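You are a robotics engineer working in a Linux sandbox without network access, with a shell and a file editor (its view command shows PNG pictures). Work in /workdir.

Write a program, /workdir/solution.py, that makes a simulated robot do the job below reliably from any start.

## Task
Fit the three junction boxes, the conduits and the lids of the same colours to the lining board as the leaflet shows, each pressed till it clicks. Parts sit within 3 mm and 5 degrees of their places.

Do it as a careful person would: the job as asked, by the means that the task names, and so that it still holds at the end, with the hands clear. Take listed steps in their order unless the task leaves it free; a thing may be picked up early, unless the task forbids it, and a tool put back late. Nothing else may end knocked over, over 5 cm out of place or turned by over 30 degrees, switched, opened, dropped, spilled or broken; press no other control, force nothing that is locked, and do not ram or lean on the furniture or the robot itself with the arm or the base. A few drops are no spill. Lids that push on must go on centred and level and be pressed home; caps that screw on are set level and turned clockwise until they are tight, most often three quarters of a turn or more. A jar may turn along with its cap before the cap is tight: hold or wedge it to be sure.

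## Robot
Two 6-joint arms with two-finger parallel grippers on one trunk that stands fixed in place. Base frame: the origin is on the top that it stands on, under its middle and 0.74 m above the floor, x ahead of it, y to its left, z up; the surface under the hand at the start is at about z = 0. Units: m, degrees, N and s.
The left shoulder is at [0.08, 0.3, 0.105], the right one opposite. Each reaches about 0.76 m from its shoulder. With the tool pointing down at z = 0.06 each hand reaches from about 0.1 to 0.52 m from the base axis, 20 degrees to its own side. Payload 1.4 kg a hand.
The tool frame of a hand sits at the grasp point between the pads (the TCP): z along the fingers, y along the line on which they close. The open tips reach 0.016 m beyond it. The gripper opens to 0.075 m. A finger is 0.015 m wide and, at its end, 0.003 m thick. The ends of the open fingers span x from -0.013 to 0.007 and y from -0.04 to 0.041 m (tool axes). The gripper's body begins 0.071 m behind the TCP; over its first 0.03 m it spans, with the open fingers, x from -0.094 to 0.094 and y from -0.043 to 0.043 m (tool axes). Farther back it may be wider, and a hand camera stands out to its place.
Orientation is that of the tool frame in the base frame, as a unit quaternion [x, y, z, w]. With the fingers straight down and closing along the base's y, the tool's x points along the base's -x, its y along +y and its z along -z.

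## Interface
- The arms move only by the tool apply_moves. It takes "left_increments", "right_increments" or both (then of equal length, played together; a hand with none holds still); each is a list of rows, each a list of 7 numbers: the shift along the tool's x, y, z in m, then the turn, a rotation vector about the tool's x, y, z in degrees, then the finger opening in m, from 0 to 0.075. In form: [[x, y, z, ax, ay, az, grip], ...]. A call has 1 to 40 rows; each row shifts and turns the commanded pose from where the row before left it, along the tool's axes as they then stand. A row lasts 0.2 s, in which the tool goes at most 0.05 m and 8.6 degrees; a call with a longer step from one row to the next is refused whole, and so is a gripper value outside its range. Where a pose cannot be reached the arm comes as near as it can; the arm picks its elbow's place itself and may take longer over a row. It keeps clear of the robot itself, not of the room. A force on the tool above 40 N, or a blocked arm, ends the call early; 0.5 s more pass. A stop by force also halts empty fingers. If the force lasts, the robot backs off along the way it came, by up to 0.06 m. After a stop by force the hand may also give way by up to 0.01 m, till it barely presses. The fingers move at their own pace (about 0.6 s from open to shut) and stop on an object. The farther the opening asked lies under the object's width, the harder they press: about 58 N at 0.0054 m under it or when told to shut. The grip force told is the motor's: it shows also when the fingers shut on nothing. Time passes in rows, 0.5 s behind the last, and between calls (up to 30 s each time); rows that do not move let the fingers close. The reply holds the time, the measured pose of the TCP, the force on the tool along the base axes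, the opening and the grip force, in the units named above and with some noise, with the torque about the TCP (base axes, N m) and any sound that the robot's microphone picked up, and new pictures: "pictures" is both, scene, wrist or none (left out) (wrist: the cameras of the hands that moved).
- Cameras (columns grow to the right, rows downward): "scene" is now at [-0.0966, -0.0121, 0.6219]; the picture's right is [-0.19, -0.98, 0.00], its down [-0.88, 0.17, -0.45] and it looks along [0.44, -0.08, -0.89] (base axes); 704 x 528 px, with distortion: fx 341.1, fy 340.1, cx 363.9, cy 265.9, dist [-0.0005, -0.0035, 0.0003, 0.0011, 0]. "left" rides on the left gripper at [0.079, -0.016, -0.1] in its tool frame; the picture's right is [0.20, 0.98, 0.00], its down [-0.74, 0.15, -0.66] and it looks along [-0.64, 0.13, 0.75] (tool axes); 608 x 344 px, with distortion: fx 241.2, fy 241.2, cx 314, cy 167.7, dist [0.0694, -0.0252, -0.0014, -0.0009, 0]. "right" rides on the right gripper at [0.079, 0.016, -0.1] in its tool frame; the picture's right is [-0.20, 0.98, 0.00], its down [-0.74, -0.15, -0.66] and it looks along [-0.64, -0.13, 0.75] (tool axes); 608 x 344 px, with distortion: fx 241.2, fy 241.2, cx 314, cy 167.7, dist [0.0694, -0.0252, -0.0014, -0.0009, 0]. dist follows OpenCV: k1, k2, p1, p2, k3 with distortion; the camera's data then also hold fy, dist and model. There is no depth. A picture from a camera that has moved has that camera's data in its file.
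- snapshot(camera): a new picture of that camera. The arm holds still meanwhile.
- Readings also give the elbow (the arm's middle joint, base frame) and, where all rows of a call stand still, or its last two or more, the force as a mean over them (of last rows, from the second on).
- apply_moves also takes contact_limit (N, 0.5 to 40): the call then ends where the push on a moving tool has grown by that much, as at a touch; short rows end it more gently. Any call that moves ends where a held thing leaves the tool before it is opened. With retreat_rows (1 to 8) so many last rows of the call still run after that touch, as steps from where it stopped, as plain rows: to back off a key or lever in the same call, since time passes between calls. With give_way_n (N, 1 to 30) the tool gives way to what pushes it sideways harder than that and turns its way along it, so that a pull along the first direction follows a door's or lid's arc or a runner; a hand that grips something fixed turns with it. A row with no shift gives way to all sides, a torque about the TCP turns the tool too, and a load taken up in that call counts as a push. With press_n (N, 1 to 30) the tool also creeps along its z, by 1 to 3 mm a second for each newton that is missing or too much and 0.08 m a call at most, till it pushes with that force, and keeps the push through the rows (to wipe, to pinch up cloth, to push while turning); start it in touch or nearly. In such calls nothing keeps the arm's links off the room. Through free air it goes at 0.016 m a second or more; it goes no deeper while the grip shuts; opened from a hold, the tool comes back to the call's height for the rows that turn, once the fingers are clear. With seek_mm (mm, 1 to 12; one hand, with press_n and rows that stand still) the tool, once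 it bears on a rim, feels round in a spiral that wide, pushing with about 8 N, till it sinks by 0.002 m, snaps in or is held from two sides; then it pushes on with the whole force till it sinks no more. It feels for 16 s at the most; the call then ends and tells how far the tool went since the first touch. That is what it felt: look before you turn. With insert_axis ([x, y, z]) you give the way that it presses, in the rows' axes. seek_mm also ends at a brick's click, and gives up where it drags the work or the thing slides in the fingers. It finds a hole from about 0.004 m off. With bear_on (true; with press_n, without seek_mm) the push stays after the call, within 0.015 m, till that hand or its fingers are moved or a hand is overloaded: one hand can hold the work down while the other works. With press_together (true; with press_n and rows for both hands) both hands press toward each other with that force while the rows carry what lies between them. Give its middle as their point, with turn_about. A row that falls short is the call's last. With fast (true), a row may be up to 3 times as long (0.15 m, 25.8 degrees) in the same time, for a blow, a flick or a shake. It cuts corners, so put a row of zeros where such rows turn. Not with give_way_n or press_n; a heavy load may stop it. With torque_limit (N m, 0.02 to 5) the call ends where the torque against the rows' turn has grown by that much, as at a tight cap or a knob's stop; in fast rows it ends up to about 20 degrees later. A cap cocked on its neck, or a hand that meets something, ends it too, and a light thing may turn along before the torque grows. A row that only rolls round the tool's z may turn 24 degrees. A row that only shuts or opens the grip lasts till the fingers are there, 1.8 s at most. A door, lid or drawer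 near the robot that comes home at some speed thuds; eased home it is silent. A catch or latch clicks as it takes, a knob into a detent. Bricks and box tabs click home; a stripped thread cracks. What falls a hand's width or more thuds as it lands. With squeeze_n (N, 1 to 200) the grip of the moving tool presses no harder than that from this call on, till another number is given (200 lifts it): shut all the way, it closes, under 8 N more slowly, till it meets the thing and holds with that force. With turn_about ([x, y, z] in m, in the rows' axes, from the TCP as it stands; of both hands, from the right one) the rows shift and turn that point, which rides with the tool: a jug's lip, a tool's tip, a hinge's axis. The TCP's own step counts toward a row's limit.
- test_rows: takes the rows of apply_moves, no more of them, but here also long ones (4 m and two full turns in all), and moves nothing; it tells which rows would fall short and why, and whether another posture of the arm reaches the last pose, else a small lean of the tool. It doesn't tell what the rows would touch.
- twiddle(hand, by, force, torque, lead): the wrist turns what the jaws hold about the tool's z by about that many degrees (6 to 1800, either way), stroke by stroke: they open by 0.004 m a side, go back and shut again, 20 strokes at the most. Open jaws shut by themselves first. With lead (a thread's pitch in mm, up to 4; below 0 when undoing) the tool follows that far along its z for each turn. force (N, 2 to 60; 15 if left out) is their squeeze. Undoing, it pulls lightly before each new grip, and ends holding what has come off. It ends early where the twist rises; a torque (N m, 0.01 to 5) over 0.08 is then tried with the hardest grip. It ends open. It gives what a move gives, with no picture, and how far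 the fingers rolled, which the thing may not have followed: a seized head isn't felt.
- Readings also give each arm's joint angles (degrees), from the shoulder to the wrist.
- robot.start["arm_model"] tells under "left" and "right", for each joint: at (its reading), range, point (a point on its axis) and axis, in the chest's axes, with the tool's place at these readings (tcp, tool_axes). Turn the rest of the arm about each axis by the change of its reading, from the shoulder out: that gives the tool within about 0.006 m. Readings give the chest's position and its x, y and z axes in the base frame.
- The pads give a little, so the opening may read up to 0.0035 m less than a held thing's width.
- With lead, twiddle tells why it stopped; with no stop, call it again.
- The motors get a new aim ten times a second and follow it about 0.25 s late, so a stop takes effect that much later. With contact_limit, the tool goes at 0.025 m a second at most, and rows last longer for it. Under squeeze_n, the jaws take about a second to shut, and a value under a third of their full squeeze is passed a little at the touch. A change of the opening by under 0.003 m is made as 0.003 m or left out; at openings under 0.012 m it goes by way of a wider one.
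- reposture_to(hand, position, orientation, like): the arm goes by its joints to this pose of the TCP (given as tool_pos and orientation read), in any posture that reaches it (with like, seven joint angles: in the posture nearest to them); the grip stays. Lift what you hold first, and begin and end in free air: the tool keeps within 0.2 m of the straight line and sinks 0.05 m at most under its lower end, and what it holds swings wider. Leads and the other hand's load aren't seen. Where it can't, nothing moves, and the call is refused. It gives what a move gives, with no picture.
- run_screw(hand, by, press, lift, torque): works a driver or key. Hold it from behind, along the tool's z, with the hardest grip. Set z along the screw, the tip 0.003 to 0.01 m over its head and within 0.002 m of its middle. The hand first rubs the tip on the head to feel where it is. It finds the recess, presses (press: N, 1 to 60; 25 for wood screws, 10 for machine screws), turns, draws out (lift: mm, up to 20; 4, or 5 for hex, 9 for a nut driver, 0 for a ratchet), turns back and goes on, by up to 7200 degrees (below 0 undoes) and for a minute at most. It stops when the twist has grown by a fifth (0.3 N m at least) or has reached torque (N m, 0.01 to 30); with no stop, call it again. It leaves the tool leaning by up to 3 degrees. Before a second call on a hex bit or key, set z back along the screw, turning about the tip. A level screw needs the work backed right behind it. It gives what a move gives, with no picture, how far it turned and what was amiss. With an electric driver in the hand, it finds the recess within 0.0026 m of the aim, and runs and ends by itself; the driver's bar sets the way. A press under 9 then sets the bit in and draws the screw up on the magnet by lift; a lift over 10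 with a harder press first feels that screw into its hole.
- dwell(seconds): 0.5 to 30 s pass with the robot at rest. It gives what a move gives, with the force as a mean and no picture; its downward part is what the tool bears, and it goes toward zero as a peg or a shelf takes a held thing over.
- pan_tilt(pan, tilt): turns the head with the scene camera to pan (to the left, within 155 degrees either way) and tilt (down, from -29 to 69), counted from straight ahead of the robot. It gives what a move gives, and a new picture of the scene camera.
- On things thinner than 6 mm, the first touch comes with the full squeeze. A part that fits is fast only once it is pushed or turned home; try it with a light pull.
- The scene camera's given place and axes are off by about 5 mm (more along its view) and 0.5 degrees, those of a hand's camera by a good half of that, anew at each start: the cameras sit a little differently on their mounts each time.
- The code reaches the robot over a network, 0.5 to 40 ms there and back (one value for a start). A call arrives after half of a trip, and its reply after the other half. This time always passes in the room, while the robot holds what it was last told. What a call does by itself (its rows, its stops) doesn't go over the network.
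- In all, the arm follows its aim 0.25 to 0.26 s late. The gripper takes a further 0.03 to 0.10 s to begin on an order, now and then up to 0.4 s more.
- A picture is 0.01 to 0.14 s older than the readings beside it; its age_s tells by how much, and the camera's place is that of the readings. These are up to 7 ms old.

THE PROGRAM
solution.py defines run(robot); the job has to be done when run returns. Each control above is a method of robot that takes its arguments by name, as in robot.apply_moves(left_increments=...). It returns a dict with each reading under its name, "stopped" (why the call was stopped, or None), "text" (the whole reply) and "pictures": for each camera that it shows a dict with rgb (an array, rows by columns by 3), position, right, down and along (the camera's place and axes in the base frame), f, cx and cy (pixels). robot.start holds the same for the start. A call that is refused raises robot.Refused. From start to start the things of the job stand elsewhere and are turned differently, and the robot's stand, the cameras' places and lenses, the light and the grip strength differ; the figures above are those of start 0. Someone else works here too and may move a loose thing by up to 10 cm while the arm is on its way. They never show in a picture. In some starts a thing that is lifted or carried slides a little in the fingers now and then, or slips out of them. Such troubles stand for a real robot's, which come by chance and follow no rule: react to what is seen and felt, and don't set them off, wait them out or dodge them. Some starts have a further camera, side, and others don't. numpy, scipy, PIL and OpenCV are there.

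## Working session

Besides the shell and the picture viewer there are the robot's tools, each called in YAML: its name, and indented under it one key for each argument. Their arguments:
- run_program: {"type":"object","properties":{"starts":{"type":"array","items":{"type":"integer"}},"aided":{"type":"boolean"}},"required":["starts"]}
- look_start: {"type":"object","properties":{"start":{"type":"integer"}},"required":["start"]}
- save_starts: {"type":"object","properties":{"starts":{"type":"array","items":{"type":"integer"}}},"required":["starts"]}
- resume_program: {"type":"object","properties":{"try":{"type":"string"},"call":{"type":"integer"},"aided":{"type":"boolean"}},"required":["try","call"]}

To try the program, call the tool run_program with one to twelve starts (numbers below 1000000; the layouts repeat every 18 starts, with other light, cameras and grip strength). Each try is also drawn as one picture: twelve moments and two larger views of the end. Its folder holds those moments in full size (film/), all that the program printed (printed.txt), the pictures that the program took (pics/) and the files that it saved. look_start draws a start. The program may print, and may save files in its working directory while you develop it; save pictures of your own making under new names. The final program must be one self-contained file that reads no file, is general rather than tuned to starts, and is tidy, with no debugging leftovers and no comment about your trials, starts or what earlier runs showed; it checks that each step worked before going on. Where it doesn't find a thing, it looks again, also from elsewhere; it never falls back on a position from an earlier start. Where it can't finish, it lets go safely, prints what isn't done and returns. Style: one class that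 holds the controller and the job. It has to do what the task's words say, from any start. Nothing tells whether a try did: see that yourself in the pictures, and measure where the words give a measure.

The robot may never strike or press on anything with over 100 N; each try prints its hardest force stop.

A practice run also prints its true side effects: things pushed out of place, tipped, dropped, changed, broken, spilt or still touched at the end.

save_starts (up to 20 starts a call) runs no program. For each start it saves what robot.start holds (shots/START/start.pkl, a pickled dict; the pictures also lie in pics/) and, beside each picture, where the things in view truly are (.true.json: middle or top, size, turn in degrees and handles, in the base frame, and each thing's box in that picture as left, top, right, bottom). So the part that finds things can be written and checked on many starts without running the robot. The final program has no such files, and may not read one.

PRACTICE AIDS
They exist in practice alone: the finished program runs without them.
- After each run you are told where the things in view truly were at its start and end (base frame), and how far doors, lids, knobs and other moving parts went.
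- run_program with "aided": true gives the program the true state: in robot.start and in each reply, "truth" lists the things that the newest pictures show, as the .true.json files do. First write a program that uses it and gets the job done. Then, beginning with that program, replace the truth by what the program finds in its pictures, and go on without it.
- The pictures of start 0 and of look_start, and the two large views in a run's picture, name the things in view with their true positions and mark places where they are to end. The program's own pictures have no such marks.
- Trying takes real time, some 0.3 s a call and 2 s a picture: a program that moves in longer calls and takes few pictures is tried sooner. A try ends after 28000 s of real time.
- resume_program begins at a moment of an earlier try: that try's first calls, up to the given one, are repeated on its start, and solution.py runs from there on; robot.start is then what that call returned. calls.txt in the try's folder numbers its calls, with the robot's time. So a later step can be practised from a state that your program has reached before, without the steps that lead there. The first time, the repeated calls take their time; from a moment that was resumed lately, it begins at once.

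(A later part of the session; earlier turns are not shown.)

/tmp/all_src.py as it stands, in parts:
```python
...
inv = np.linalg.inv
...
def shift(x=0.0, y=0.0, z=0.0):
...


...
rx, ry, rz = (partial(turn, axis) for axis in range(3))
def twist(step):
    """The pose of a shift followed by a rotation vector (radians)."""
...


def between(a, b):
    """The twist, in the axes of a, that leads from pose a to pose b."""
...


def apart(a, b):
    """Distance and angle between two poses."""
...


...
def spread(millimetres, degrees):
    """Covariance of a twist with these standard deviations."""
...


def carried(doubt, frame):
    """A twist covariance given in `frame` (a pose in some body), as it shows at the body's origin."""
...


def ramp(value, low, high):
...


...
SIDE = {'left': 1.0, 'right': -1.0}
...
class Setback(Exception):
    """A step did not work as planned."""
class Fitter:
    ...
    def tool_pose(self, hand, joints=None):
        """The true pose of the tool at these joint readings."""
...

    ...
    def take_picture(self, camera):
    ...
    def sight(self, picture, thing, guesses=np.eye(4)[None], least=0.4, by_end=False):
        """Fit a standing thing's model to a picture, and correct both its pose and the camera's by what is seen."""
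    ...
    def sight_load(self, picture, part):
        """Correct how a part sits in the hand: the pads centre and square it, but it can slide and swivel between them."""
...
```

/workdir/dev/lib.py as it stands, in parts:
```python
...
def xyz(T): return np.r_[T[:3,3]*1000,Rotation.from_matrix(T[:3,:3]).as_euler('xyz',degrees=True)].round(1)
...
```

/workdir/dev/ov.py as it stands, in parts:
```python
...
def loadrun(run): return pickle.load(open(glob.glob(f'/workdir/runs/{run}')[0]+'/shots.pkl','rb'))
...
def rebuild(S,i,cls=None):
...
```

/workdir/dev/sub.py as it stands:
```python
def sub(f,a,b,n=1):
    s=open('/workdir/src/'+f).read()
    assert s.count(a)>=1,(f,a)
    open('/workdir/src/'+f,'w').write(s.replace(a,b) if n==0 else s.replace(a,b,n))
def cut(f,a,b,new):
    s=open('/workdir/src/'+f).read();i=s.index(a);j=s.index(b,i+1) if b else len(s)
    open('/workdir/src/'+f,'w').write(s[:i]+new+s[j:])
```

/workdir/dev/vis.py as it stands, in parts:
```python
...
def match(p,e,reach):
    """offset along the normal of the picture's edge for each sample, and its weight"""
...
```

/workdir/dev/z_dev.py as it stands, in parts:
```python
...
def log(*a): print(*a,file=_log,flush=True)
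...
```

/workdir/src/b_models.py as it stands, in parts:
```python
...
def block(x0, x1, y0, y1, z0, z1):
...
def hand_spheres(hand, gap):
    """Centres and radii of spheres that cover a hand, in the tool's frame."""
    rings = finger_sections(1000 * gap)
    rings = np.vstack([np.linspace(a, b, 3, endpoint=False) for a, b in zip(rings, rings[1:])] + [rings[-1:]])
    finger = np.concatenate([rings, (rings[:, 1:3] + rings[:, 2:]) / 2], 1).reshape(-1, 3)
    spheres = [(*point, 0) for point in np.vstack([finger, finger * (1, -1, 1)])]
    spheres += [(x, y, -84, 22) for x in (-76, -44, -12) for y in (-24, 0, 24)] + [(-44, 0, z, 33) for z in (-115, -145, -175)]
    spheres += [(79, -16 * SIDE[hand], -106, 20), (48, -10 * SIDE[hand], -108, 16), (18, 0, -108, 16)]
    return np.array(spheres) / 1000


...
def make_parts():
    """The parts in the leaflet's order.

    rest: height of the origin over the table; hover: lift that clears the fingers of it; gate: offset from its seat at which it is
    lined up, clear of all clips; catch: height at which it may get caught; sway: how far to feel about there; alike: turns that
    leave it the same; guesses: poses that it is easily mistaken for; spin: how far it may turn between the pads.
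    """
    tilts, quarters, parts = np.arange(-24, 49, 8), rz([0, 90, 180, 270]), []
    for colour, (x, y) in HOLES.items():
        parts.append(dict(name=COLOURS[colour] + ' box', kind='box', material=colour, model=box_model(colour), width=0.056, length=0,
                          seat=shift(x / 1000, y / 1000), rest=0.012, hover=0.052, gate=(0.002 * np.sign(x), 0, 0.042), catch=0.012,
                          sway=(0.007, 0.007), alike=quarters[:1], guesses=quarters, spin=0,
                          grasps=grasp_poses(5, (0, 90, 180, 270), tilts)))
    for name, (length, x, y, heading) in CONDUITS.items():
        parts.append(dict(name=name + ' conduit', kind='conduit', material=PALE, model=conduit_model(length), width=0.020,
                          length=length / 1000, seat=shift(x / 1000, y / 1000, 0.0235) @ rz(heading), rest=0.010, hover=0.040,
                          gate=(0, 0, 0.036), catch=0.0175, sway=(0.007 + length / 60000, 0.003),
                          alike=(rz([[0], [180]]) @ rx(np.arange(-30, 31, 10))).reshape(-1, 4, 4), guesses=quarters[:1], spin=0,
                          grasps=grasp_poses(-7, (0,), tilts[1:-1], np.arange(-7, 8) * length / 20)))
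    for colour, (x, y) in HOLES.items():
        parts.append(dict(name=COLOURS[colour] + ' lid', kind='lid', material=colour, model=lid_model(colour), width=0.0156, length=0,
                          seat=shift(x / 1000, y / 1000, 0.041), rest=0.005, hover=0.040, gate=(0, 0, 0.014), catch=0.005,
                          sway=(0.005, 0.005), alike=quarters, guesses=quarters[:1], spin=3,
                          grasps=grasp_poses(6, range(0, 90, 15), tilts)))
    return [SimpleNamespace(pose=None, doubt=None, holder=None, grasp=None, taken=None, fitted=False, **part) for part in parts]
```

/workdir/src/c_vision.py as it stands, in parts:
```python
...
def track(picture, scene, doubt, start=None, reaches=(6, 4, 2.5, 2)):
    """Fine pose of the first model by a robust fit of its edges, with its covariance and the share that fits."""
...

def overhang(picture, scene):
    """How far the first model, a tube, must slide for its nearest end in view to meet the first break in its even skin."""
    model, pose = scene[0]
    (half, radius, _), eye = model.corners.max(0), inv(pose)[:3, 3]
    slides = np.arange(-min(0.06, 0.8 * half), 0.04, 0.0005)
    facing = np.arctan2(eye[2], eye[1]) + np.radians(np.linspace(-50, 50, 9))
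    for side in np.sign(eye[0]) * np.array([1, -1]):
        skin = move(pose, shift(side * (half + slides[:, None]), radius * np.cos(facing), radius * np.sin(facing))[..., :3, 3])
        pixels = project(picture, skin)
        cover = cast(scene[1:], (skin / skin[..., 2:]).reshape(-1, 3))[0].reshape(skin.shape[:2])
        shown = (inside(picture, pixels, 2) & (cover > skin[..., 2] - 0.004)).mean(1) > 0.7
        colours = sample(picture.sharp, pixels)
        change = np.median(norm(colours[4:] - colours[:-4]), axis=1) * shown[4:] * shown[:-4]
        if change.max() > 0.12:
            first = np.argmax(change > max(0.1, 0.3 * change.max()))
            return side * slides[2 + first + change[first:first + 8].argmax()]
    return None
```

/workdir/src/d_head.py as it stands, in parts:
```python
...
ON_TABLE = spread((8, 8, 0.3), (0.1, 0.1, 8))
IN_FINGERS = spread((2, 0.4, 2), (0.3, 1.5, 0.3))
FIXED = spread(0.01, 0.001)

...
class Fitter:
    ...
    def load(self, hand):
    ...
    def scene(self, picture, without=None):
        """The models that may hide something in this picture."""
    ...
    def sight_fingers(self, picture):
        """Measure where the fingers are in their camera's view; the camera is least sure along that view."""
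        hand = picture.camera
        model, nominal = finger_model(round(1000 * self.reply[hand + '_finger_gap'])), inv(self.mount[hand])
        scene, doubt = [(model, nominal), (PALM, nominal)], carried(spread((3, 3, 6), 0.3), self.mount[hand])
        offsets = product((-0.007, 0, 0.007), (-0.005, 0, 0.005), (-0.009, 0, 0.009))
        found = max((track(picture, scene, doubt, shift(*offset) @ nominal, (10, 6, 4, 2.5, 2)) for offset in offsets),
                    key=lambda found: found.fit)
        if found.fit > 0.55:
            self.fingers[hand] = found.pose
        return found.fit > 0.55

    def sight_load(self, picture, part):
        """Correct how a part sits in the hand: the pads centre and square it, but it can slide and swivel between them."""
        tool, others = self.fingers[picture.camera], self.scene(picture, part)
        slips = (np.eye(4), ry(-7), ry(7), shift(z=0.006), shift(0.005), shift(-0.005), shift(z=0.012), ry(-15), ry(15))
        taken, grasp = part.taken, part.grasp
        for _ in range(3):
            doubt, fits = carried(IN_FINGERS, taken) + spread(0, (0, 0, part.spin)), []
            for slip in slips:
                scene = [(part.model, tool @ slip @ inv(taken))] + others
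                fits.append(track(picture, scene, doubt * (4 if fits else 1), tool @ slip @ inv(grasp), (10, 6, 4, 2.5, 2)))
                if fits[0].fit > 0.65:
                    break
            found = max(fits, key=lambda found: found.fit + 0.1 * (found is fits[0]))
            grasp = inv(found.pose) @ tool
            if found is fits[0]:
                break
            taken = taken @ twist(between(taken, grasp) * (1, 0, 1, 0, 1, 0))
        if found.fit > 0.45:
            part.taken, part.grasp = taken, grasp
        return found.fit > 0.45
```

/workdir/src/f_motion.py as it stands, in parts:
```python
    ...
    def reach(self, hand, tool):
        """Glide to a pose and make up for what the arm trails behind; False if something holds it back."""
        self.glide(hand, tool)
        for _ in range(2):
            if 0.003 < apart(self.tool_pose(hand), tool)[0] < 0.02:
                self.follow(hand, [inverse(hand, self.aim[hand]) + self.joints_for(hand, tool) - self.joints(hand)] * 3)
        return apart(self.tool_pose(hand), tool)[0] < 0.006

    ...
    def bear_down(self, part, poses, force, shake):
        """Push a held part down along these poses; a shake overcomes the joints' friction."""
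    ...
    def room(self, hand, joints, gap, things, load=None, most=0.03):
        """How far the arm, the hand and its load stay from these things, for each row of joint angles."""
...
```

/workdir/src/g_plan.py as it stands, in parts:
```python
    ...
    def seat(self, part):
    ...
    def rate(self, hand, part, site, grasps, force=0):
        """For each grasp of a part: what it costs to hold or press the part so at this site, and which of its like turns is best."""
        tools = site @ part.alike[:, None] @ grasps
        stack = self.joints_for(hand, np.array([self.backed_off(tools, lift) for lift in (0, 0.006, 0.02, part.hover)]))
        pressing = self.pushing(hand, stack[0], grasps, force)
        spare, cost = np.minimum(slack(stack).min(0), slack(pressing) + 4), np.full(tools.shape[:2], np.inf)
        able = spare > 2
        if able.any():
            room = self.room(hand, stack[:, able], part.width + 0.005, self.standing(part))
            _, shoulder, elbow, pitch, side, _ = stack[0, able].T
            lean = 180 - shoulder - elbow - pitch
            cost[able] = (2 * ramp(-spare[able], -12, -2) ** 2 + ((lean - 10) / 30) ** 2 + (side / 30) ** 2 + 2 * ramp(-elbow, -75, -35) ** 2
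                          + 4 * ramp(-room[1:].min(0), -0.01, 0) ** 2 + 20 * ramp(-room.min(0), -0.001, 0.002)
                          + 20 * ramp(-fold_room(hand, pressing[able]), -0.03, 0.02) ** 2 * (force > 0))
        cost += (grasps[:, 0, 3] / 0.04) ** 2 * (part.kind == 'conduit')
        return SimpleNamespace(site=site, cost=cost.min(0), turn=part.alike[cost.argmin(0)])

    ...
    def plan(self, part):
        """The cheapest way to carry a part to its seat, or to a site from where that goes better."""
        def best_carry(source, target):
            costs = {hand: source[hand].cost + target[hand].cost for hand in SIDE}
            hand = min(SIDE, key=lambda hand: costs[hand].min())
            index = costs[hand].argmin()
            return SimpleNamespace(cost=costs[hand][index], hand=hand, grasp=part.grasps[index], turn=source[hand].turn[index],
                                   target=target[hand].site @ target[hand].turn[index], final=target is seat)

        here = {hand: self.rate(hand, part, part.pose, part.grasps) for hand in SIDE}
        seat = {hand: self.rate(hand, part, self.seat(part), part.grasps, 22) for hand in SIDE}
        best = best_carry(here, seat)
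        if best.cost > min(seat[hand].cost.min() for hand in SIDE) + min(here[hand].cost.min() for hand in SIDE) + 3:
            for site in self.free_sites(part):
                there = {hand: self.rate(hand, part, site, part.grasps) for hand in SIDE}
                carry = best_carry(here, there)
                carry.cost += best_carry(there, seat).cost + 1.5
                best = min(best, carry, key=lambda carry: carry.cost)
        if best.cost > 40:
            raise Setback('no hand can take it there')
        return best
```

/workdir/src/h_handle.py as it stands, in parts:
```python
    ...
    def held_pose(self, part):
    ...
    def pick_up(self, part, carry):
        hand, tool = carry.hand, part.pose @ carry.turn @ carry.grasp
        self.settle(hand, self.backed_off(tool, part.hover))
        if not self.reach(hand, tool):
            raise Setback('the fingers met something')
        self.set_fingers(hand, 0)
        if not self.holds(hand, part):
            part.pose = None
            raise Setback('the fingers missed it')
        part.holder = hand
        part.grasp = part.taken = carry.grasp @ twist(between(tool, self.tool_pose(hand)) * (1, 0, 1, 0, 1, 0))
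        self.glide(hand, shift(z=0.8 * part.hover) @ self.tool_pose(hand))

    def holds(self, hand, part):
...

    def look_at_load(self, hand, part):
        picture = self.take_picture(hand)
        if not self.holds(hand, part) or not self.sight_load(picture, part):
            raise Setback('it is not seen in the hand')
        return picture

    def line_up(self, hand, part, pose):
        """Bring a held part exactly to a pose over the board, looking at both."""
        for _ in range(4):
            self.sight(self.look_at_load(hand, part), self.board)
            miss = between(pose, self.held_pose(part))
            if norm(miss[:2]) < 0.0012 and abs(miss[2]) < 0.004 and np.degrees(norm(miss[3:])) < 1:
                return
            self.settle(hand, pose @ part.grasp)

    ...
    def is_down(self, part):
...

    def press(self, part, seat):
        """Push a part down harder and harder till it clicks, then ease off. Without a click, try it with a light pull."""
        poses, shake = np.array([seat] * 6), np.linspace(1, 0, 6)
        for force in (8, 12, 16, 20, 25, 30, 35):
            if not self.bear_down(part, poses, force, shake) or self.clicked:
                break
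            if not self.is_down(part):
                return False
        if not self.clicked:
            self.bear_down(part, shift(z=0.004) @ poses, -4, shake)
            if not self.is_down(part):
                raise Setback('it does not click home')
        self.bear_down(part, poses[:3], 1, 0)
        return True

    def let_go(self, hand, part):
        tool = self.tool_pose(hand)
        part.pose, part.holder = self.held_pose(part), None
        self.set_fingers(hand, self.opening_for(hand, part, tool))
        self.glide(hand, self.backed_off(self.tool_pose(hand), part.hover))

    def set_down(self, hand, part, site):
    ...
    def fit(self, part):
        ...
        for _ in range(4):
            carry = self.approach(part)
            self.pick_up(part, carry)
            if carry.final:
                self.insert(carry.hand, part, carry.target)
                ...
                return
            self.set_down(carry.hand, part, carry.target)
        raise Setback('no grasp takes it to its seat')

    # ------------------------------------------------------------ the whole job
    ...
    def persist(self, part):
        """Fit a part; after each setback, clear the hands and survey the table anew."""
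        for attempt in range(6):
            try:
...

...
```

```bash
cd /workdir/dev; cp -r ../src /tmp/src_027; python3 - <<'E'
from sub import *
cut('b_models.py','''    """Centres and radii of spheres that cover a hand''',"    spheres += [(x, y, -84, 22)",'''    """Centres and radii of spheres that cover a hand, in the tool's frame; each finger counts as a whole wedge."""
    tip, root = block(-4.6, 6, 0, 2.7, 15, 15)[::2], block(-92, 9, 0, 28, -58, -58)[::2]
    sections = np.linspace(tip, root, 13) + (0, 500 * gap, 0)
    finger = np.linspace(sections[:, :2], sections[:, 2:], 4).reshape(-1, 3)
    spheres = [(*point, 0) for point in np.vstack([finger, finger * (1, -1, 1)])]
''')
sub('g_plan.py',"+ 20 * ramp(-room.min(0), -0.001, 0.002)","+ np.interp(room.min(0), (-0.012, -0.002, 0.001), (50, 10, 0))")
sub('g_plan.py',"""        seat = {hand: self.rate(hand, part, self.seat(part), part.grasps, 22) for hand in SIDE}
""","""        seat = {hand: self.rate(hand, part, self.seat(part), part.grasps, 22) for hand in SIDE}
        for failed in part.failures:
            distance, angle = apart(failed.grasp, part.grasps)
            here[failed.hand].cost += 2 * ramp(-angle - 1000 * distance, -50, 0)
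""")
sub('b_models.py',"taken=None, fitted=False, **part)","taken=None, fitted=False, failures=[], **part)")
sub('h_handle.py',"""            self.pick_up(part, carry)
            if carry.final:""","""            part.failures.append(carry)
            self.pick_up(part, carry)
            if carry.final:""")
sub('h_handle.py',"""            self.set_down(carry.hand, part, carry.target)
        raise""","""            self.set_down(carry.hand, part, carry.target)
            part.failures.pop()
        raise""")
cut('h_handle.py',"    def press(self, part, seat):","    def let_go",'''    def press(self, part, seat):
        """Push a part down harder and harder, rocking it at last, till it clicks. Without a click, try it with a light pull."""
        still = np.array([seat] * 6)
        rocking = seat @ twist(np.outer(0.05 * np.sin(np.linspace(0, 2 * np.pi, 13)), np.r_[0, 0, 0, part.grasp[:3, 1]]))
        self.bear_down(part, shift(z=np.linspace(part.catch - 0.003, 0, 6)) @ seat, 4, 0.5)
        for force, poses in (*product((8, 12, 16, 20, 25), [still]), *product((25, 30, 35), [rocking])):
            self.bear_down(part, poses, force, np.linspace(1, 0, len(poses)))
            if self.clicked:
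                break
            if not self.is_down(part):
                return False
        else:
            self.bear_down(part, shift(z=0.004) @ still, -4, np.linspace(1, 0, 6))
            if not self.is_down(part):
                raise Setback('it does not click home')
        self.bear_down(part, still[:3], 1, 0)
        return True

''')
sub('f_motion.py',"""            if 0.003 < apart(self.tool_pose(hand), tool)[0] < 0.02:""","""            if 0.003 < apart(self.tool_pose(hand), tool)[0] < 0.02 and self.reply[hand + '_force'][2] < 12:""")
cut('h_handle.py',"    def look_at_load(self, hand, part):","            miss = between(pose, self.held_pose(part))",'''    def line_up(self, hand, part, pose):
        """Bring a held part exactly to a pose over the board, looking at both."""
        for _ in range(4):
            picture = self.take_picture(hand)
            if not self.holds(hand, part) or not self.sight_load(picture, part):
                raise Setback('it is not seen in the hand')
            self.sight(picture, self.board)
''')
sub('h_handle.py',"""        self.look_at_load(hand, part)
""","""        if not self.holds(hand, part):
            raise Setback('it slipped out of the hand')
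        self.sight_load(self.take_picture(hand), part)
""")
sub('h_handle.py',"for attempt in range(6):","for attempt in range(8):")
E
cat t20.py; cat t49.py
```

```text
from t13 import *
def world(n):
    F=Fitter(Fake(n));W=pickle.load(open(f'/tmp/world{n}.pkl','rb'))
    for t in [F.board,F.rack,F.leaflet]+F.parts:
        if t.name in W: t.pose,t.doubt=W[t.name]
    return F
def desc(F,part,c):
    o=''
    for T in (part.pose@c.turn,c.target):
        q=F.joints_for(c.hand,T@c.grasp);r=F.room(c.hand,F.joints_for(c.hand,np.array([F.backed_off(T@c.grasp,l) for l in(0,.006,.02,part.hover)])),part.width+0.005,F.standing(part))
        o+=' l%.0f s%.0f r%.0f'%(180-q[1:4].sum(),q[4],r[1:].min()*1000)
    return '%s%s %.1f%s%s'%(c.hand[0],'' if c.final else '*',c.cost,o,' x%.0f'%(c.grasp[0,3]*1000) if part.kind=='conduit' else '')
if __name__=='__main__':
  for n in eval(sys.argv[1]):
    F=world(n);out=[];t0=time.time()
    for part in F.parts:
        if part.pose is None: continue
        for k in range(4):
            try: c=F.plan(part)
            except Setback as e: out.append(part.name+' FAIL');break
            if not c.final or c.cost>4 or k: out.append(part.name+' '+desc(F,part,c))
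            part.pose=c.target
            if c.final: break
        part.pose=F.seat(part)
    print(n%18,'y%.2f'%F.board.pose[1,3],'%.0fs'%(time.time()-t0),' | '.join(out),flush=True)
from ov import *
for run,i,n in (('024_start27',34,'medium conduit'),('024_start27',47,'medium conduit'),('022_start27',45,'medium conduit')):
    S=loadrun(run);F,p=rebuild(S,i);t=named(F,n);print(F.sight(p,t,t.guesses,by_end=True),xyz(t.pose))
for run,i,n in (('024_start31',27,'blue box'),('022_start31',18,'blue box'),('022_start31',19,'blue box'),('022_start31',32,'blue box')):
    S=loadrun(run);F,p=rebuild(S,i);t=named(F,n);g=t.taken;print(F.sight_load(p,t),xyz(inv(t.grasp)@g))
for d in sorted(glob.glob('/workdir/runs/02[24]_start*')):
    run=os.path.basename(d);S=loadrun(run);out=[]
    for i,s in enumerate(S):
        for n,T,ok in s['notes']:
            if 'conduit' in n and s['camera']!='scene' and ok:
                F,p=rebuild(S,i);t=named(F,n)
                if t.holder or t.doubt[0,0]<1e-5: continue
                r=F.sight(p,t,t.guesses,by_end=True);tr=s['truth'];tr=tr['things'] if isinstance(tr,dict) else tr
                c=[x['centre'] for x in tr if x['name']==n];b=min([x['centre'] for x in tr if x['name']=='junction box' and x['centre'][2]>.05] or [None],key=lambda c:0)
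                out.append('%d%s:%s'%(i,n[0],'%.0f'%((inv(t.pose)@np.r_[c[0],1])[0]*1000) if r and c else r))
    print(run,out)
```

```bash
cd /workdir/dev; ls /tmp/world*.pkl | wc -l; (OMP_NUM_THREADS=1 python3 t20.py 'range(18,27)' > /tmp/a.txt 2>&1 &  OMP_NUM_THREADS=1 python3 t20.py 'range(27,36)' > /tmp/b.txt 2>&1; wait); cat /tmp/a.txt /tmp/b.txt | cut -c1-330
```

```text
18
0 y-0.09 9s green box r* 2.3 l8 s-0 r23 l0 s9 r16 | green box r 0.6 l3 s-7 r23 l8 s-2 r6
1 y-0.09 10s blue box r* 2.8 l22 s-11 r23 l24 s6 r23 | blue box r 0.7 l1 s1 r23 l0 s0 r7
2 y-0.00 8s 
3 y-0.00 13s blue box r* 2.2 l7 s4 r23 l8 s-3 r23 | blue box r 0.6 l6 s7 r23 l7 s-4 r6 | green box r* 2.2 l6 s6 r23 l8 s-3 r23 | green box r 0.6 l6 s7 r23 l8 s-3 r6 | short conduit l 5.3 l11 s-8 r3 l29 s-13 r6 x2
4 y-0.20 14s orange box r* 1.7 l7 s-6 r23 l8 s4 r18 | orange box r 0.1 l4 s-6 r23 l7 s6 r11 | blue box r* 3.2 l8 s1 r23 l4 s-6 r23 | blue box r 1.6 l1 s1 r23 l0 s-0 r7 | green box r* 4.6 l39 s-14 r23 l41 s8 r23 | green box r 0.5 l9 s2 r23 l8 s1 r6
5 y0.20 32s green box r* 2.2 l7 s5 r23 l9 s2 r23 | green box l 0.7 l17 s-4 r23 l14 s9 r6 | short conduit l* 3.1 l13 s-10 r8 l16 s-5 r9 x-30 | short conduit l 0.1 l9 s-3 r9 l7 s4 r10 x-3 | orange lid r* 1.7 l8 s-3 r17 l9 s2 r17 | orange lid l 0.2 l15 s7 r17 l13 s10 r16
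6 y0.20 11s orange box r* 2.2 l8 s-2 r23 l9 s1 r23 | orange box l 0.7 l16 s4 r23 l2 s16 r11 | blue box r* 2.7 l24 s0 r23 l25 s1 r23 | blue box l 0.7 l16 s4 r23 l11 s11 r6
7 y0.21 10s blue box r* 2.6 l13 s-9 r23 l17 s4 r23 | blue box l 0.6 l9 s-2 r23 l6 s5 r6 | orange lid r* 1.8 l16 s-0 r17 l16 s-3 r17 | orange lid l 0.2 l16 s2 r17 l14 s9 r16
8 y0.10 10s orange box r* 1.8 l8 s1 r23 l6 s7 r12 | orange box l 0.2 l6 s-7 r23 l4 s-8 r11
9 y0.05 10s blue box r* 3.8 l3 s24 r18 l-7 s-22 r9 | blue box r 0.7 l1 s1 r15 l1 s1 r7
10 y0.10 13s orange box r* 2.4 l1 s-8 r11 l9 s2 r17 | orange box l 0.8 l1 s-1 r17 l0 s-1 r11 | green box r* 2.4 l1 s1 r15 l0 s0 r23 | green box r 0.7 l15 s-6 r23 l12 s-11 r6
11 y-0.10 11s orange box r* 1.7 l7 s-5 r23 l6 s7 r12 | orange box l 0.1 l6 s-7 r23 l7 s-5 r11 | blue box r* 2.9 l18 s17 r15 l24 s6 r23 | blue box r 0.7 l1 s1 r23 l0 s0 r7
12 y0.10 11s green box r* 2.4 l6 s-5 r23 l6 s7 r23 | green box r 0.7 l14 s-8 r23 l13 s-10 r6
13 y0.05 10s green box r* 2.4 l0 s1 r23 l1 s1 r10 | green box r 0.7 l14 s-8 r23 l14 s-8 r6
14 y0.09 10s blue box r* 2.4 l13 s10 r23 l16 s-5 r23 | blue box r 0.7 l5 s8 r23 l6 s-5 r6
15 y-0.20 10s blue box r* 3.6 l14 s-9 r23 l7 s-14 r23 | blue box r 1.8 l1 s1 r23 l0 s-0 r7
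16 y0.05 12s orange box r* 2.0 l8 s2 r23 l-0 s9 r12 | orange box l 0.3 l-0 s-9 r12 l5 s-7 r11
17 y-0.10 12s orange box r* 1.8 l8 s-3 r23 l6 s7 r23 | orange box l 0.1 l5 s-8 r23 l7 s-5 r11
```

```bash
cd /workdir/dev; python3 - <<'E'
from sub import *
cut('d_head.py',"    def sight_load(self, picture, part):",None,'''    def sight_load(self, picture, part):
        """Correct how a part sits in the hand: the pads centre and square it, but it can slide and swivel between them."""
        tool, others = self.fingers[picture.camera], self.scene(picture, part)
        nudges = [shift(x, 0, z) for x, z in product((0, -0.003, 0.003), repeat=2)]
        slips = [shift(0.005), shift(-0.005), shift(z=0.006), shift(z=0.012), *ry([-15, -7, -3, 3, 7, 15])]
        taken, grasp, swivel = part.taken, part.grasp, 1.5 if part.kind == 'conduit' else 0.2

        def fit_from(prior, start, slide, swivel):
            doubt = carried(spread((slide, 0.4, slide), (0.3, swivel, 0.3)), taken) + spread(0, (0, 0, part.spin))
            return track(picture, [(part.model, tool @ prior)] + others, doubt, tool @ start, (5 * 1000 * slide / 2000, 4, 2.5, 2))

        for _ in range(3):
            found = best_fit(fit_from(inv(taken), nudge @ inv(grasp), 2, swivel) for nudge in nudges)
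            if found.fit > 0.65:
                break
            slipped = best_fit(fit_from(slip @ inv(taken), slip @ inv(grasp), 4, 3) for slip in slips)
            if slipped.fit < found.fit + 0.1:
                break
            found, grasp, swivel = slipped, inv(slipped.pose) @ tool, 1.5
            taken = taken @ twist(between(taken, grasp) * (1, 0, 1, 0, 1, 0))
        if found.fit > 0.45:
            part.taken, part.grasp = taken, inv(found.pose) @ tool
        return found.fit > 0.45
''')
sub('d_head.py',"(5 * 1000 * slide / 2000, 4, 2.5, 2)","(2.5 * slide, 6, 4, 2.5, 2)")
sub('d_head.py',"IN_FINGERS = spread((2, 0.4, 2), (0.3, 1.5, 0.3))\n","")
sub('d_head.py',"""        found = max((track(picture, scene, doubt, shift(*offset) @ nominal, (10, 6, 4, 2.5, 2)) for offset in offsets),
                    key=lambda found: found.fit)
""","""        found = best_fit(track(picture, scene, doubt, shift(*offset) @ nominal, (10, 6, 4, 2.5, 2)) for offset in offsets)
""")
sub('c_vision.py',"def overhang(picture, scene):",'''def best_fit(fits):
    return max(fits, key=lambda found: found.fit)


def overhang(picture, scene):''')
E
cat > t57.py <<'E'
from ov import *
import lib,re
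LAST=[];_t=lib.track
def tr(*a,**k):
    r=_t(*a,**k);LAST.append(r);return r
lib.track=tr
stat={}
for d in sorted(glob.glob('/workdir/runs/02[4-7]_start*'))[int(sys.argv[1])::2]:
    run=os.path.basename(d);S=loadrun(run);L=open(d+'/log.txt').read().split('\n')
    if run.endswith('35'): continue
    prev=None
    for l in L:
        if ' fingers 0 ' in l: prev=None
        m=re.match(r'\s*pic(\d+) load (\w+) fit ([\d. ]+) \d+ in tool \[(.*)\]',l)
        if not m: continue
        i=int(m.group(1));F,p=rebuild(S,i);part=F.load(p.camera)
        T=[n[1] for n in S[i]['notes'] if n[0]==part.name][0]
        if prev is None: t0=part.taken
        else: part.taken,part.grasp=prev
        LAST.clear();t=time.time();ok=F.sight_load(p,part);t=time.time()-t;prev=part.taken,part.grasp
        f=min(LAST,key=lambda f:sum(apart(f.pose,F.fingers[p.camera]@inv(part.grasp))))
        new=xyz(inv(part.grasp)@t0);old=xyz(inv(F.fingers[p.camera])@T@t0)
        stat.setdefault(part.kind,[]).append(np.r_[old[[0,2,4]],new[[0,2,4]],f.fit,t])
        if not ok or abs(new-old)[[0,2]].max()>1.5 or abs(new-old)[4]>1.5 or abs(new[4])>3: print(run[:3],run[9:],i,part.name,'old %.2f'%max(map(float,m.group(3).split())),old[[0,2,4]],'new %.2f'%f.fit,new[[0,2,4]],ok,len(LAST))
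for k,v in stat.items(): v=np.array(v);print(k,len(v),np.percentile(abs(v),80,axis=0).round(2))
E
(OMP_NUM_THREADS=1 python3 t57.py 0 > /tmp/a.txt 2>&1 &  OMP_NUM_THREADS=1 python3 t57.py 1 > /tmp/b.txt 2>&1; wait); cat /tmp/a.txt /tmp/b.txt | sed 's/  */ /g' | cut -c1-200
```

```text
024 27 38 medium conduit old 0.98 [ 0.5 2.2 -6.9] new 0.98 [ 0.4 2.2 -6.7] True 28
024 27 39 medium conduit old 0.91 [ 0.6 2.3 -6.7] new 0.94 [ 0.5 2.3 -6.6] True 9
024 27 40 medium conduit old 0.94 [ 0.4 3.4 -12.6] new 0.95 [ -4.4 4.3 -11.6] True 28
024 27 41 medium conduit old 0.89 [ 0.3 3.1 -12.4] new 0.89 [ -4.3 4.2 -11.7] True 9
024 27 42 medium conduit old 0.92 [ 0.4 3.1 -12.5] new 0.91 [ -4.3 4.1 -11.8] True 9
024 27 43 medium conduit old 0.87 [ -0. 2.5 -17.6] new 0.87 [ -4.7 3.6 -16.4] True 28
024 27 51 medium conduit old 0.96 [ 0.5 2. -6. ] new 0.97 [ 0.6 2.2 -5.4] True 28
024 27 52 medium conduit old 0.90 [ 0.6 2.2 -5.6] new 0.91 [ 0.6 2.2 -5.5] True 9
024 27 53 medium conduit old 0.94 [ 0.4 3.3 -11.9] new 0.90 [ 0.5 3.2 -11.2] True 28
024 27 54 medium conduit old 0.91 [ 0.4 3.1 -11.5] new 0.93 [ 0.5 3.1 -11.4] True 9
024 27 55 medium conduit old 0.97 [ 0.3 3. -11.7] new 0.96 [ 0.5 3. -11.5] True 9
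024 27 56 medium conduit old 0.81 [ -4.5 4.4 -13.7] new 0.80 [ 0.3 3.2 -15.2] True 28
025 23 25 green box old 0.73 [ 2.9 2.9 -2.1] new 0.63 [ 3.1 2.6 -0. ] True 19
025 23 26 green box old 0.71 [ 3. 3. -1.6] new 0.65 [3. 3.7 0. ] True 9
025 23 30 short conduit old 0.77 [-1.2 9. -3.2] new 0.67 [1.5 0.9 0.5] True 9
025 23 43 long conduit old 0.80 [ 6.9 4.2 -0.6] new 0.72 [ 3.1 7.6 -1.8] True 28
025 23 44 long conduit old 0.81 [ 7.5 6. -2.3] new 0.79 [ 3.2 8.2 -2.8] True 9
025 23 45 long conduit old 0.81 [ 7.5 6. -2.4] new 0.80 [ 3.1 8.1 -2.9] True 9
025 23 46 long conduit old 0.81 [ 7.5 6. -2.4] new 0.82 [ 3.1 8.1 -2.9] True 9
026 25 61 blue lid old 0.62 [-0.2 0.6 0.3] new 0.62 [ 2.1 -1.1 -0. ] True 19
026 25 62 blue lid old 0.61 [-0.1 0.6 0.3] new 0.62 [ 2.2 -1.3 -0. ] True 19
026 28 45 long conduit old 0.98 [-5.5 2.6 -0.2] new 0.87 [-0.8 0.5 0.2] True 28
026 28 46 long conduit old 0.76 [-5.7 1.2 -0.6] new 0.74 [-0.8 0.3 -0.5] True 9
027 30 34 short conduit old 0.67 [ 0.1 -0. -0.1] new 0.95 [ 3. 0.1 -0.3] True 9
027 30 46 long conduit old 0.72 [-4. 2.2 0.3] new 0.64 [ 0. 0.2 -0.3] True 19
027 30 47 long conduit old 0.63 [-4. 1.9 -0.4] new 0.60 [ 0.1 0.5 -0.4] True 19
027 30 48 long conduit old 0.66 [-4. 2. -0.3] new 0.65 [ 0.1 0.5 -0.3] True 9
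027 33 34 medium conduit old 0.93 [-0.5 4.5 -1.6] new 0.91 [-2.2 4.2 -1.7] True 28
027 33 35 medium conduit old 0.94 [-0.8 3.4 -2.1] new 0.93 [-2.4 3.7 -2.1] True 9
027 33 36 medium conduit old 0.95 [-0.8 3.5 -2.3] new 0.93 [-2.4 3.7 -2.2] True 9
027 33 50 orange lid old 0.64 [ 0. -0.7 -0.4] new 0.75 [ 0.6 -1.5 -2.1] True 28
box 60 [1.2 1.22 0.8 1.2 0.9 0. 0.78 0.92]
conduit 77 [0.88 3.08 2.3 1.5 3.08 2.18 0.95 0.28]
lid 63 [0.76 1. 0.5 0.9 1.16 0. 0.8 0.72]
024 31 20 blue box old 0.62 [1.5 1.7 0.8] new 0.63 [ 1.4 2.7 -0.8] True 38
024 31 27 blue box old 0.50 [ 2.2 13.5 -1.5] new 0.79 [ 3.3 14.9 -9.9] True 47
024 31 28 blue box old 0.81 [ 3.1 15.1 -10.9] new 0.82 [ 3.2 14.7 -10.5] True 9
024 31 29 blue box old 0.74 [ 3.2 15.4 -10.4] new 0.74 [ 3.2 15.3 -10.5] True 9
024 31 30 blue box old 0.72 [ 3.2 15.4 -10.5] new 0.76 [ 3.5 14.8 -10.5] True 9
025 19 8 orange box old 0.82 [ 5.1 12. -9.2] new 0.74 [ 5.5 11.4 -8.6] True 47
025 19 9 orange box old 0.83 [ 5. 12.1 -9. ] new 0.83 [ 5.1 12. -8.9] True 9
025 19 55 blue lid old 0.75 [ 1.2 -0.1 0.4] new 0.78 [ 3. -0.1 0. ] True 9
026 26 63 blue lid old 0.65 [0.9 0.1 0.2] new 0.64 [ 2.7 -1.4 -0. ] True 19
027 32 32 green box old 0.51 [1.3 0.5 1.2] new 0.42 [0. 0. 0.] False 19
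027 32 37 short conduit old 0.79 [ 2.4 -3.5 -7.5] new 0.82 [ 2.7 -4.6 -6.4] True 28
027 32 38 short conduit old 0.69 [ 3. -4.1 -7.8] new 0.75 [ 3. -5. -6.8] True 9
027 32 39 short conduit old 0.79 [ 2.7 -3.6 -7.6] new 0.79 [ 2.9 -4.5 -6.6] True 9
027 32 47 short conduit old 0.61 [ 8.6 -1.2 -10. ] new 0.61 [ 8.4 -0.1 -10.4] True 38
027 32 48 short conduit old 0.80 [ 2.7 0.2 -8.1] new 0.73 [ 6.3 -0. -10.5] True 9
027 32 49 short conduit old 0.83 [ 2.4 5. -11.8] new 0.72 [ 6.9 -0. -10.5] True 9
027 32 50 short conduit old 0.81 [ 1.6 2.1 -9.2] new 0.64 [ 7.8 -0.5 -10.8] True 19
027 34 14 orange box old 0.64 [-0.7 3.8 2.9] new 0.59 [-0.8 4.9 0. ] True 19
027 34 15 orange box old 0.65 [-0.6 3.7 3. ] new 0.61 [-0.7 4.6 -0. ] True 19
027 34 16 orange box old 0.67 [-0.5 3.7 3. ] new 0.64 [-0.7 4.7 0. ] True 19
027 34 23 orange box old 0.66 [-0.6 2.5 1.7] new 0.72 [-0.8 3.9 -0.1] True 9
027 34 24 orange box old 0.66 [-0.4 2.5 1.9] new 0.69 [-0.4 3. -0. ] True 9
027 34 53 green box old 0.68 [2.4 5.5 1.8] new 0.66 [ 2.4 3.6 -0. ] True 9
027 34 54 green box old 0.66 [2.5 5.1 2.2] new 0.66 [ 2.4 3.5 -0. ] True 9
027 34 79 blue lid old 0.67 [1.6 0.2 0.4] new 0.75 [ 3.5 -1.1 -0. ] True 9
027 38 25 green box old 0.65 [0.6 2.1 1.6] new 0.59 [0.7 0.7 0. ] True 19
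027 38 26 green box old 0.65 [0.7 1.9 1.6] new 0.60 [0.8 0.7 0. ] True 19
027 38 27 green box old 0.66 [0.7 1.9 1.7] new 0.59 [0.8 0.6 0. ] True 19
027 38 34 short conduit old 0.74 [-0.8 -0. -0.3] new 0.80 [-2.4 0.2 -0.1] True 9
box 80 [1.6 2.5 1.5 1.52 2.5 0. 0.78 1.67]
conduit 68 [1.4 1.66 1.1 2. 1.4 1.22 0.95 0.31]
lid 61 [1.6 0.5 0.5 1.7 0.6 0. 0.81 0.41]
```

```bash
cd /workdir/dev; python3 - <<'E'
from sub import *
cut('d_head.py',"    def sight_load(self, picture, part):",None,'''    def sight_load(self, picture, part):
        """Correct how a part sits in the hand: the pads centre and square it, but it can slide and swivel between them."""
        tool, pads = self.fingers[picture.camera], part.taken @ shift(z=0.008)
        scene = [(part.model, tool @ inv(part.taken))] + self.scene(picture, part)
        nudges = [shift(x, 0, z) for x, z in product((0, -0.003, 0.003), repeat=2)]
        slips = [shift(0.005), shift(-0.005), shift(z=0.006), shift(z=0.012), *ry([-15, -7, 7, 15])]

        def search(grasp, changes, slide, swivel, reach):
            doubt = carried(spread((slide, 0.4, slide), (0.3, swivel, 0.3)), pads) + spread(0, (0, 0, part.spin))
            return best_fit(track(picture, scene, doubt, tool @ change @ inv(grasp), (reach, 6, 4, 2.5, 2)) for change in changes)

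        found = search(part.grasp, nudges, 2, 1.5, 6)
        while found.fit < 0.65:
            slipped = search(inv(found.pose) @ tool, slips, 5, 6, 10)
            if slipped.fit < found.fit + 0.04:
                break
            found = slipped
        if found.fit < 0.45:
            return False
        part.grasp = inv(found.pose) @ tool
        distance, angle = apart(part.taken, part.grasp)
        if distance > 0.005 or angle > 4:
            part.taken = part.taken @ twist(between(part.taken, part.grasp) * (1, 0, 1, 0, 1, 0))
        return True
''')
E
(OMP_NUM_THREADS=1 python3 t57.py 0 > /tmp/a.txt 2>&1 &  OMP_NUM_THREADS=1 python3 t57.py 1 > /tmp/b.txt 2>&1; wait); cat /tmp/a.txt /tmp/b.txt | sed 's/  */ /g' | cut -c1-200 | grep -v "^024 27 [45][1-5]"
```

```text
024 27 38 medium conduit old 0.98 [ 0.5 2.2 -6.9] new 0.94 [ 1.3 1.9 -6.4] True 17
024 27 39 medium conduit old 0.91 [ 0.6 2.3 -6.7] new 0.90 [ 1.3 2.1 -6.6] True 9
024 27 40 medium conduit old 0.94 [ 0.4 3.4 -12.6] new 0.93 [ 2.1 3.1 -11.7] True 17
024 27 56 medium conduit old 0.81 [ -4.5 4.4 -13.7] new 0.80 [ 2.7 2.9 -14.9] True 17
024 27 68 long conduit old 0.89 [-0.1 4.7 -0.8] new 0.83 [ 0.5 2.5 -1.1] True 17
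024 27 69 long conduit old 0.84 [-0.3 3.8 -1.1] new 0.65 [0. 0.1 0.2] True 9
025 23 30 short conduit old 0.77 [-1.2 9. -3.2] new 0.68 [1.5 1. 0.4] True 9
025 23 43 long conduit old 0.80 [ 6.9 4.2 -0.6] new 0.78 [ 3.5 7.1 -1.6] True 17
025 23 44 long conduit old 0.81 [ 7.5 6. -2.3] new 0.76 [ 3.9 8. -2.7] True 9
025 23 45 long conduit old 0.81 [ 7.5 6. -2.4] new 0.79 [ 3.9 7.9 -2.8] True 9
025 23 46 long conduit old 0.81 [ 7.5 6. -2.4] new 0.78 [ 3.9 8. -2.8] True 9
025 23 58 blue lid old 0.70 [ 0.2 1.9 -1.3] new 0.61 [0.4 0.4 0.7] True 17
025 23 59 blue lid old 0.60 [ 0.9 1.3 -1.3] new 0.62 [ 2.8 -0.9 -0.6] True 17
025 23 60 blue lid old 0.60 [ 0.7 1.2 -1.2] new 0.57 [ 0.8 -0.2 0.5] True 17
026 25 61 blue lid old 0.62 [-0.2 0.6 0.3] new 0.62 [ 2.1 -0.6 -0.9] True 17
026 25 62 blue lid old 0.61 [-0.1 0.6 0.3] new 0.64 [ 2.1 -0.8 -0.8] True 17
026 28 45 long conduit old 0.98 [-5.5 2.6 -0.2] new 0.65 [-0.1 -0.3 0.2] True 9
026 28 46 long conduit old 0.76 [-5.7 1.2 -0.6] new 0.71 [ 0. -0.4 -0.5] True 9
027 30 19 blue box old 0.65 [ 0.9 -0.1 -0.5] new 0.65 [ 0.4 -1.1 1.7] True 17
027 30 21 blue box old 0.67 [ 0.9 -0.2 -0.6] new 0.64 [ 0.5 -1.1 1.6] True 17
027 30 34 short conduit old 0.67 [ 0.1 -0. -0.1] new 0.88 [ 2.9 0. -0.5] True 9
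027 30 46 long conduit old 0.72 [-4. 2.2 0.3] new 0.64 [ 0.1 0.2 -0.3] True 17
027 30 47 long conduit old 0.63 [-4. 1.9 -0.4] new 0.60 [ 0.1 0.5 -0.4] True 17
027 30 48 long conduit old 0.66 [-4. 2. -0.3] new 0.67 [ 0.1 0.5 -0.3] True 9
027 30 63 blue lid old 0.61 [-0.5 -0.2 -0.1] new 0.61 [ 1.8 -1.6 -1. ] True 17
027 30 64 blue lid old 0.60 [-0.5 -0.2 -0.1] new 0.66 [ 1.7 -1.1 -0.8] True 9
027 33 9 orange box old 0.67 [1.3 0.9 0.9] new 0.71 [0.9 0.1 3.3] True 9
027 33 34 medium conduit old 0.93 [-0.5 4.5 -1.6] new 0.92 [ 1. 2.7 -1.6] True 17
027 33 35 medium conduit old 0.94 [-0.8 3.4 -2.1] new 0.92 [ 1. 2.1 -2.3] True 17
027 33 36 medium conduit old 0.95 [-0.8 3.5 -2.3] new 0.93 [ 1. 2.2 -2.5] True 17
box 60 [1.2 1.22 0.8 1.12 1.2 0.72 0.79 0.86]
conduit 77 [0.88 3.08 2.3 1.6 2.2 2.46 0.94 0.26]
lid 63 [0.76 1. 0.5 1.1 0.96 0.7 0.8 0.37]
024 24 52 orange lid old 0.70 [2.3 0.1 0.2] new 0.72 [ 4.2 -0.5 -1.3] True 9
024 31 19 blue box old 0.62 [1.5 1.6 1. ] new 0.64 [ 1.4 2.6 -0.9] True 17
024 31 20 blue box old 0.62 [1.5 1.7 0.8] new 0.63 [ 1.5 2.5 -0.8] True 17
024 31 21 blue box old 0.65 [1.6 1.6 0.5] new 0.67 [ 1.4 2.5 -1.2] True 9
024 31 27 blue box old 0.50 [ 2.2 13.5 -1.5] new 0.78 [ 3.3 14.9 -9.9] True 25
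024 31 28 blue box old 0.81 [ 3.1 15.1 -10.9] new 0.81 [ 3.3 14.9 -10.2] True 9
024 31 29 blue box old 0.74 [ 3.2 15.4 -10.4] new 0.75 [ 3.2 15.3 -10.2] True 9
024 31 30 blue box old 0.72 [ 3.2 15.4 -10.5] new 0.74 [ 3.2 15. -9.8] True 9
025 19 8 orange box old 0.82 [ 5.1 12. -9.2] new 0.72 [ 5.6 11.3 -8.6] True 25
025 19 9 orange box old 0.83 [ 5. 12.1 -9. ] new 0.84 [ 5.1 12. -8.9] True 9
026 26 44 long conduit old 0.81 [ 5.2 1.6 -2.2] new 0.79 [ 0.6 1.7 -2.5] True 17
026 26 45 long conduit old 0.75 [ 5.2 1.5 -2.1] new 0.76 [ 0.6 1.8 -2.3] True 17
026 26 46 long conduit old 0.69 [ 5.3 1.7 -2.1] new 0.80 [ 1.1 1.5 -6.5] True 17
026 26 63 blue lid old 0.65 [0.9 0.1 0.2] new 0.71 [ 2.7 -1. -0.7] True 9
027 32 37 short conduit old 0.79 [ 2.4 -3.5 -7.5] new 0.81 [ 2.8 -4.8 -6.5] True 17
027 32 38 short conduit old 0.69 [ 3. -4.1 -7.8] new 0.74 [ 4.2 -5.4 -7.3] True 9
027 32 39 short conduit old 0.79 [ 2.7 -3.6 -7.6] new 0.80 [ 2.8 -4.7 -6.7] True 9
027 32 45 short conduit old 0.61 [ 7. -1.8 -1.7] new 0.59 [-0.3 -0.2 -3.2] True 25
027 32 46 short conduit old 0.67 [ 7. -1.5 -2.4] new 0.72 [ 6.7 -0.6 -3.1] True 17
027 32 47 short conduit old 0.61 [ 8.6 -1.2 -10. ] new 0.68 [ 4.9 -0.2 -8.7] True 17
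027 32 48 short conduit old 0.80 [ 2.7 0.2 -8.1] new 0.71 [ 2.9 0.2 -8.2] True 9
027 32 49 short conduit old 0.83 [ 2.4 5. -11.8] new 0.69 [ 2. 0.9 -9.4] True 17
027 32 50 short conduit old 0.81 [ 1.6 2.1 -9.2] new 0.75 [ 1.7 1.8 -9.3] True 17
027 34 16 orange box old 0.67 [-0.5 3.7 3. ] new 0.67 [-0.7 4.9 0.3] True 9
027 34 23 orange box old 0.66 [-0.6 2.5 1.7] new 0.72 [-0.6 3.3 -0.7] True 9
027 34 24 orange box old 0.66 [-0.4 2.5 1.9] new 0.76 [-0.5 3.1 -0.8] True 9
027 34 58 short conduit old 0.76 [1.1 3.5 0. ] new 0.70 [3.7 1. 0. ] True 17
027 38 34 short conduit old 0.74 [-0.8 -0. -0.3] new 0.80 [-2.4 0.3 0.2] True 9
box 80 [1.6 2.5 1.5 1.52 2.6 1.4 0.79 1.04]
conduit 68 [1.4 1.66 1.1 1.1 1.42 1.2 0.95 0.32]
lid 61 [1.6 0.5 0.5 1.7 0.5 0.4 0.82 0.35]
```

```bash
cd /workdir/dev; python3 - <<'E'
from sub import *
cut('d_head.py',"        def search(grasp, changes","        if found.fit < 0.45:",'''        def merit(found):
            distance, angle = apart(part.taken, inv(found.pose) @ tool)
            return found.fit - min(0.08, 12 * distance + 0.015 * angle)

        def search(grasp, changes, slide, swivel, reach):
            doubt = carried(spread((slide, 0.4, slide), (0.3, swivel, 0.3)), pads) + spread(0, (0, 0, part.spin))
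            starts = [tool @ change @ inv(grasp) for change in changes]
            return max((track(picture, scene, doubt, start, (reach, 6, 4, 2.5, 2)) for start in starts), key=merit)

        found = search(part.grasp, nudges, 2, 1.5, 6)
        while found.fit < 0.8:
            slipped = search(inv(found.pose) @ tool, slips, 5, 6, 10)
            if merit(slipped) < merit(found) + 0.04:
                break
            found = slipped
''')
sub('c_vision.py','''def best_fit(fits):
    return max(fits, key=lambda found: found.fit)


''','')
sub('d_head.py',"""        found = best_fit(track(picture, scene, doubt, shift(*offset) @ nominal, (10, 6, 4, 2.5, 2)) for offset in offsets)
""","""        fits = [track(picture, scene, doubt, shift(*offset) @ nominal, (10, 6, 4, 2.5, 2)) for offset in offsets]
        found = max(fits, key=lambda found: found.fit)
""")
E
(OMP_NUM_THREADS=1 python3 t57.py 0 > /tmp/a.txt 2>&1 &  OMP_NUM_THREADS=1 python3 t57.py 1 > /tmp/b.txt 2>&1; wait); cat /tmp/a.txt /tmp/b.txt | sed 's/  */ /g; s/ True//; s/conduit/c/' | cut -c1-200 | grep -v "^024 27 [345].\|^027 32 [34].\|^024 31 [23].\|^025 23 4"
```

```text
024 27 68 long c old 0.89 [-0.1 4.7 -0.8] new 0.84 [ 0.5 2.4 -1. ] 17
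025 23 30 short c old 0.77 [-1.2 9. -3.2] new 0.68 [1.5 1. 0.4] 17
025 23 58 blue lid old 0.70 [ 0.2 1.9 -1.3] new 0.61 [0.4 0.4 0.7] 17
025 23 59 blue lid old 0.60 [ 0.9 1.3 -1.3] new 0.61 [ 0.8 -0.2 0.4] 17
025 23 60 blue lid old 0.60 [ 0.7 1.2 -1.2] new 0.57 [ 0.8 -0.2 0.4] 17
026 25 61 blue lid old 0.62 [-0.2 0.6 0.3] new 0.62 [ 2.1 -0.6 -0.9] 17
026 25 62 blue lid old 0.61 [-0.1 0.6 0.3] new 0.64 [ 2.1 -0.8 -0.8] 17
026 28 40 medium c old 0.66 [ 0.1 0.5 -1.7] new 0.74 [ 0.7 0.5 -3.2] 25
026 28 41 medium c old 0.72 [ 0. 0.3 -1.9] new 0.80 [ 0.6 0.5 -3.5] 17
026 28 45 long c old 0.98 [-5.5 2.6 -0.2] new 0.65 [-0.1 -0.2 0.2] 17
026 28 46 long c old 0.76 [-5.7 1.2 -0.6] new 0.71 [ 0. -0.4 -0.5] 17
026 28 58 blue lid old 0.72 [-0.2 -0.2 0.1] new 0.86 [-2.3 -0. 7. ] 17
027 30 34 short c old 0.67 [ 0.1 -0. -0.1] new 0.88 [ 2.9 0. -0.5] 9
027 30 46 long c old 0.72 [-4. 2.2 0.3] new 0.63 [ 0.1 0.2 -0.3] 17
027 30 47 long c old 0.63 [-4. 1.9 -0.4] new 0.60 [ 0.2 0.5 -0.4] 17
027 30 48 long c old 0.66 [-4. 2. -0.3] new 0.65 [ 0.1 0.5 -0.3] 17
027 30 63 blue lid old 0.61 [-0.5 -0.2 -0.1] new 0.61 [ 1.8 -1.6 -1. ] 17
027 30 64 blue lid old 0.60 [-0.5 -0.2 -0.1] new 0.66 [ 1.7 -1.1 -0.8] 17
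027 33 34 medium c old 0.93 [-0.5 4.5 -1.6] new 0.92 [ 1. 2.7 -1.6] 17
027 33 35 medium c old 0.94 [-0.8 3.4 -2.1] new 0.92 [ 1. 2.1 -2.3] 17
027 33 36 medium c old 0.95 [-0.8 3.5 -2.3] new 0.93 [ 1. 2.2 -2.5] 17
027 33 59 green lid old 0.66 [ 0.2 -0.5 -0.5] new 0.73 [ 0.7 -0.3 -2.3] 25
box 60 [1.2 1.22 0.8 1.2 1.2 0.7 0.79 1.84]
c 77 [0.88 3.08 2.3 1.48 2.28 2.7 0.94 0.48]
lid 63 [0.76 1. 0.5 1.1 0.96 0.7 0.8 0.8 ]
024 24 47 long c old 0.70 [-0.1 -0.2 -0.1] new 1.00 [ 0.2 -0.3 -2.6] 17
024 31 19 blue box old 0.62 [1.5 1.6 1. ] new 0.64 [ 1.4 2.6 -0.9] 17
025 19 8 orange box old 0.82 [ 5.1 12. -9.2] new 0.73 [ 5.6 11.3 -8.6] 41
025 19 9 orange box old 0.83 [ 5. 12.1 -9. ] new 0.84 [ 5.1 12. -8.9] 9
026 26 44 long c old 0.81 [ 5.2 1.6 -2.2] new 0.78 [ 0.6 1.7 -2.5] 25
026 26 45 long c old 0.75 [ 5.2 1.5 -2.1] new 0.76 [ 0.6 1.8 -2.3] 25
026 26 46 long c old 0.69 [ 5.3 1.7 -2.1] new 0.80 [ 1.1 1.5 -6.5] 25
026 26 63 blue lid old 0.65 [0.9 0.1 0.2] new 0.71 [ 2.7 -1. -0.7] 17
026 29 28 blue box old 0.68 [-3.3 2.3 1.2] new 0.68 [-3. 0.6 0. ] 17
027 32 50 short c old 0.81 [ 1.6 2.1 -9.2] new 0.73 [ 2.3 -0. -9.2] 17
027 34 15 orange box old 0.65 [-0.6 3.7 3. ] new 0.65 [-0.6 4.9 0.4] 17
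027 34 16 orange box old 0.67 [-0.5 3.7 3. ] new 0.67 [-0.6 4.8 0.3] 17
027 34 23 orange box old 0.66 [-0.6 2.5 1.7] new 0.72 [-0.6 3.3 -0.7] 17
027 34 24 orange box old 0.66 [-0.4 2.5 1.9] new 0.76 [-0.5 3.1 -0.8] 17
027 34 53 green box old 0.68 [2.4 5.5 1.8] new 0.65 [ 2.4 3.6 -0.2] 17
027 34 58 short c old 0.76 [1.1 3.5 0. ] new 0.70 [3.7 1. 0. ] 25
027 34 69 long c old 0.69 [0. 0.1 0.3] new 0.80 [ 0.5 2.4 -0.9] 17
027 38 63 green lid old 0.65 [-0.3 -1. 0.1] new 0.74 [ 0.7 -2.9 0.6] 25
box 80 [1.6 2.5 1.5 1.52 2.6 1.32 0.79 1.81]
c 68 [1.4 1.66 1.1 0.96 1.56 1.26 0.96 0.52]
lid 61 [1.6 0.5 0.5 1.7 0.5 0.5 0.82 0.75]
```

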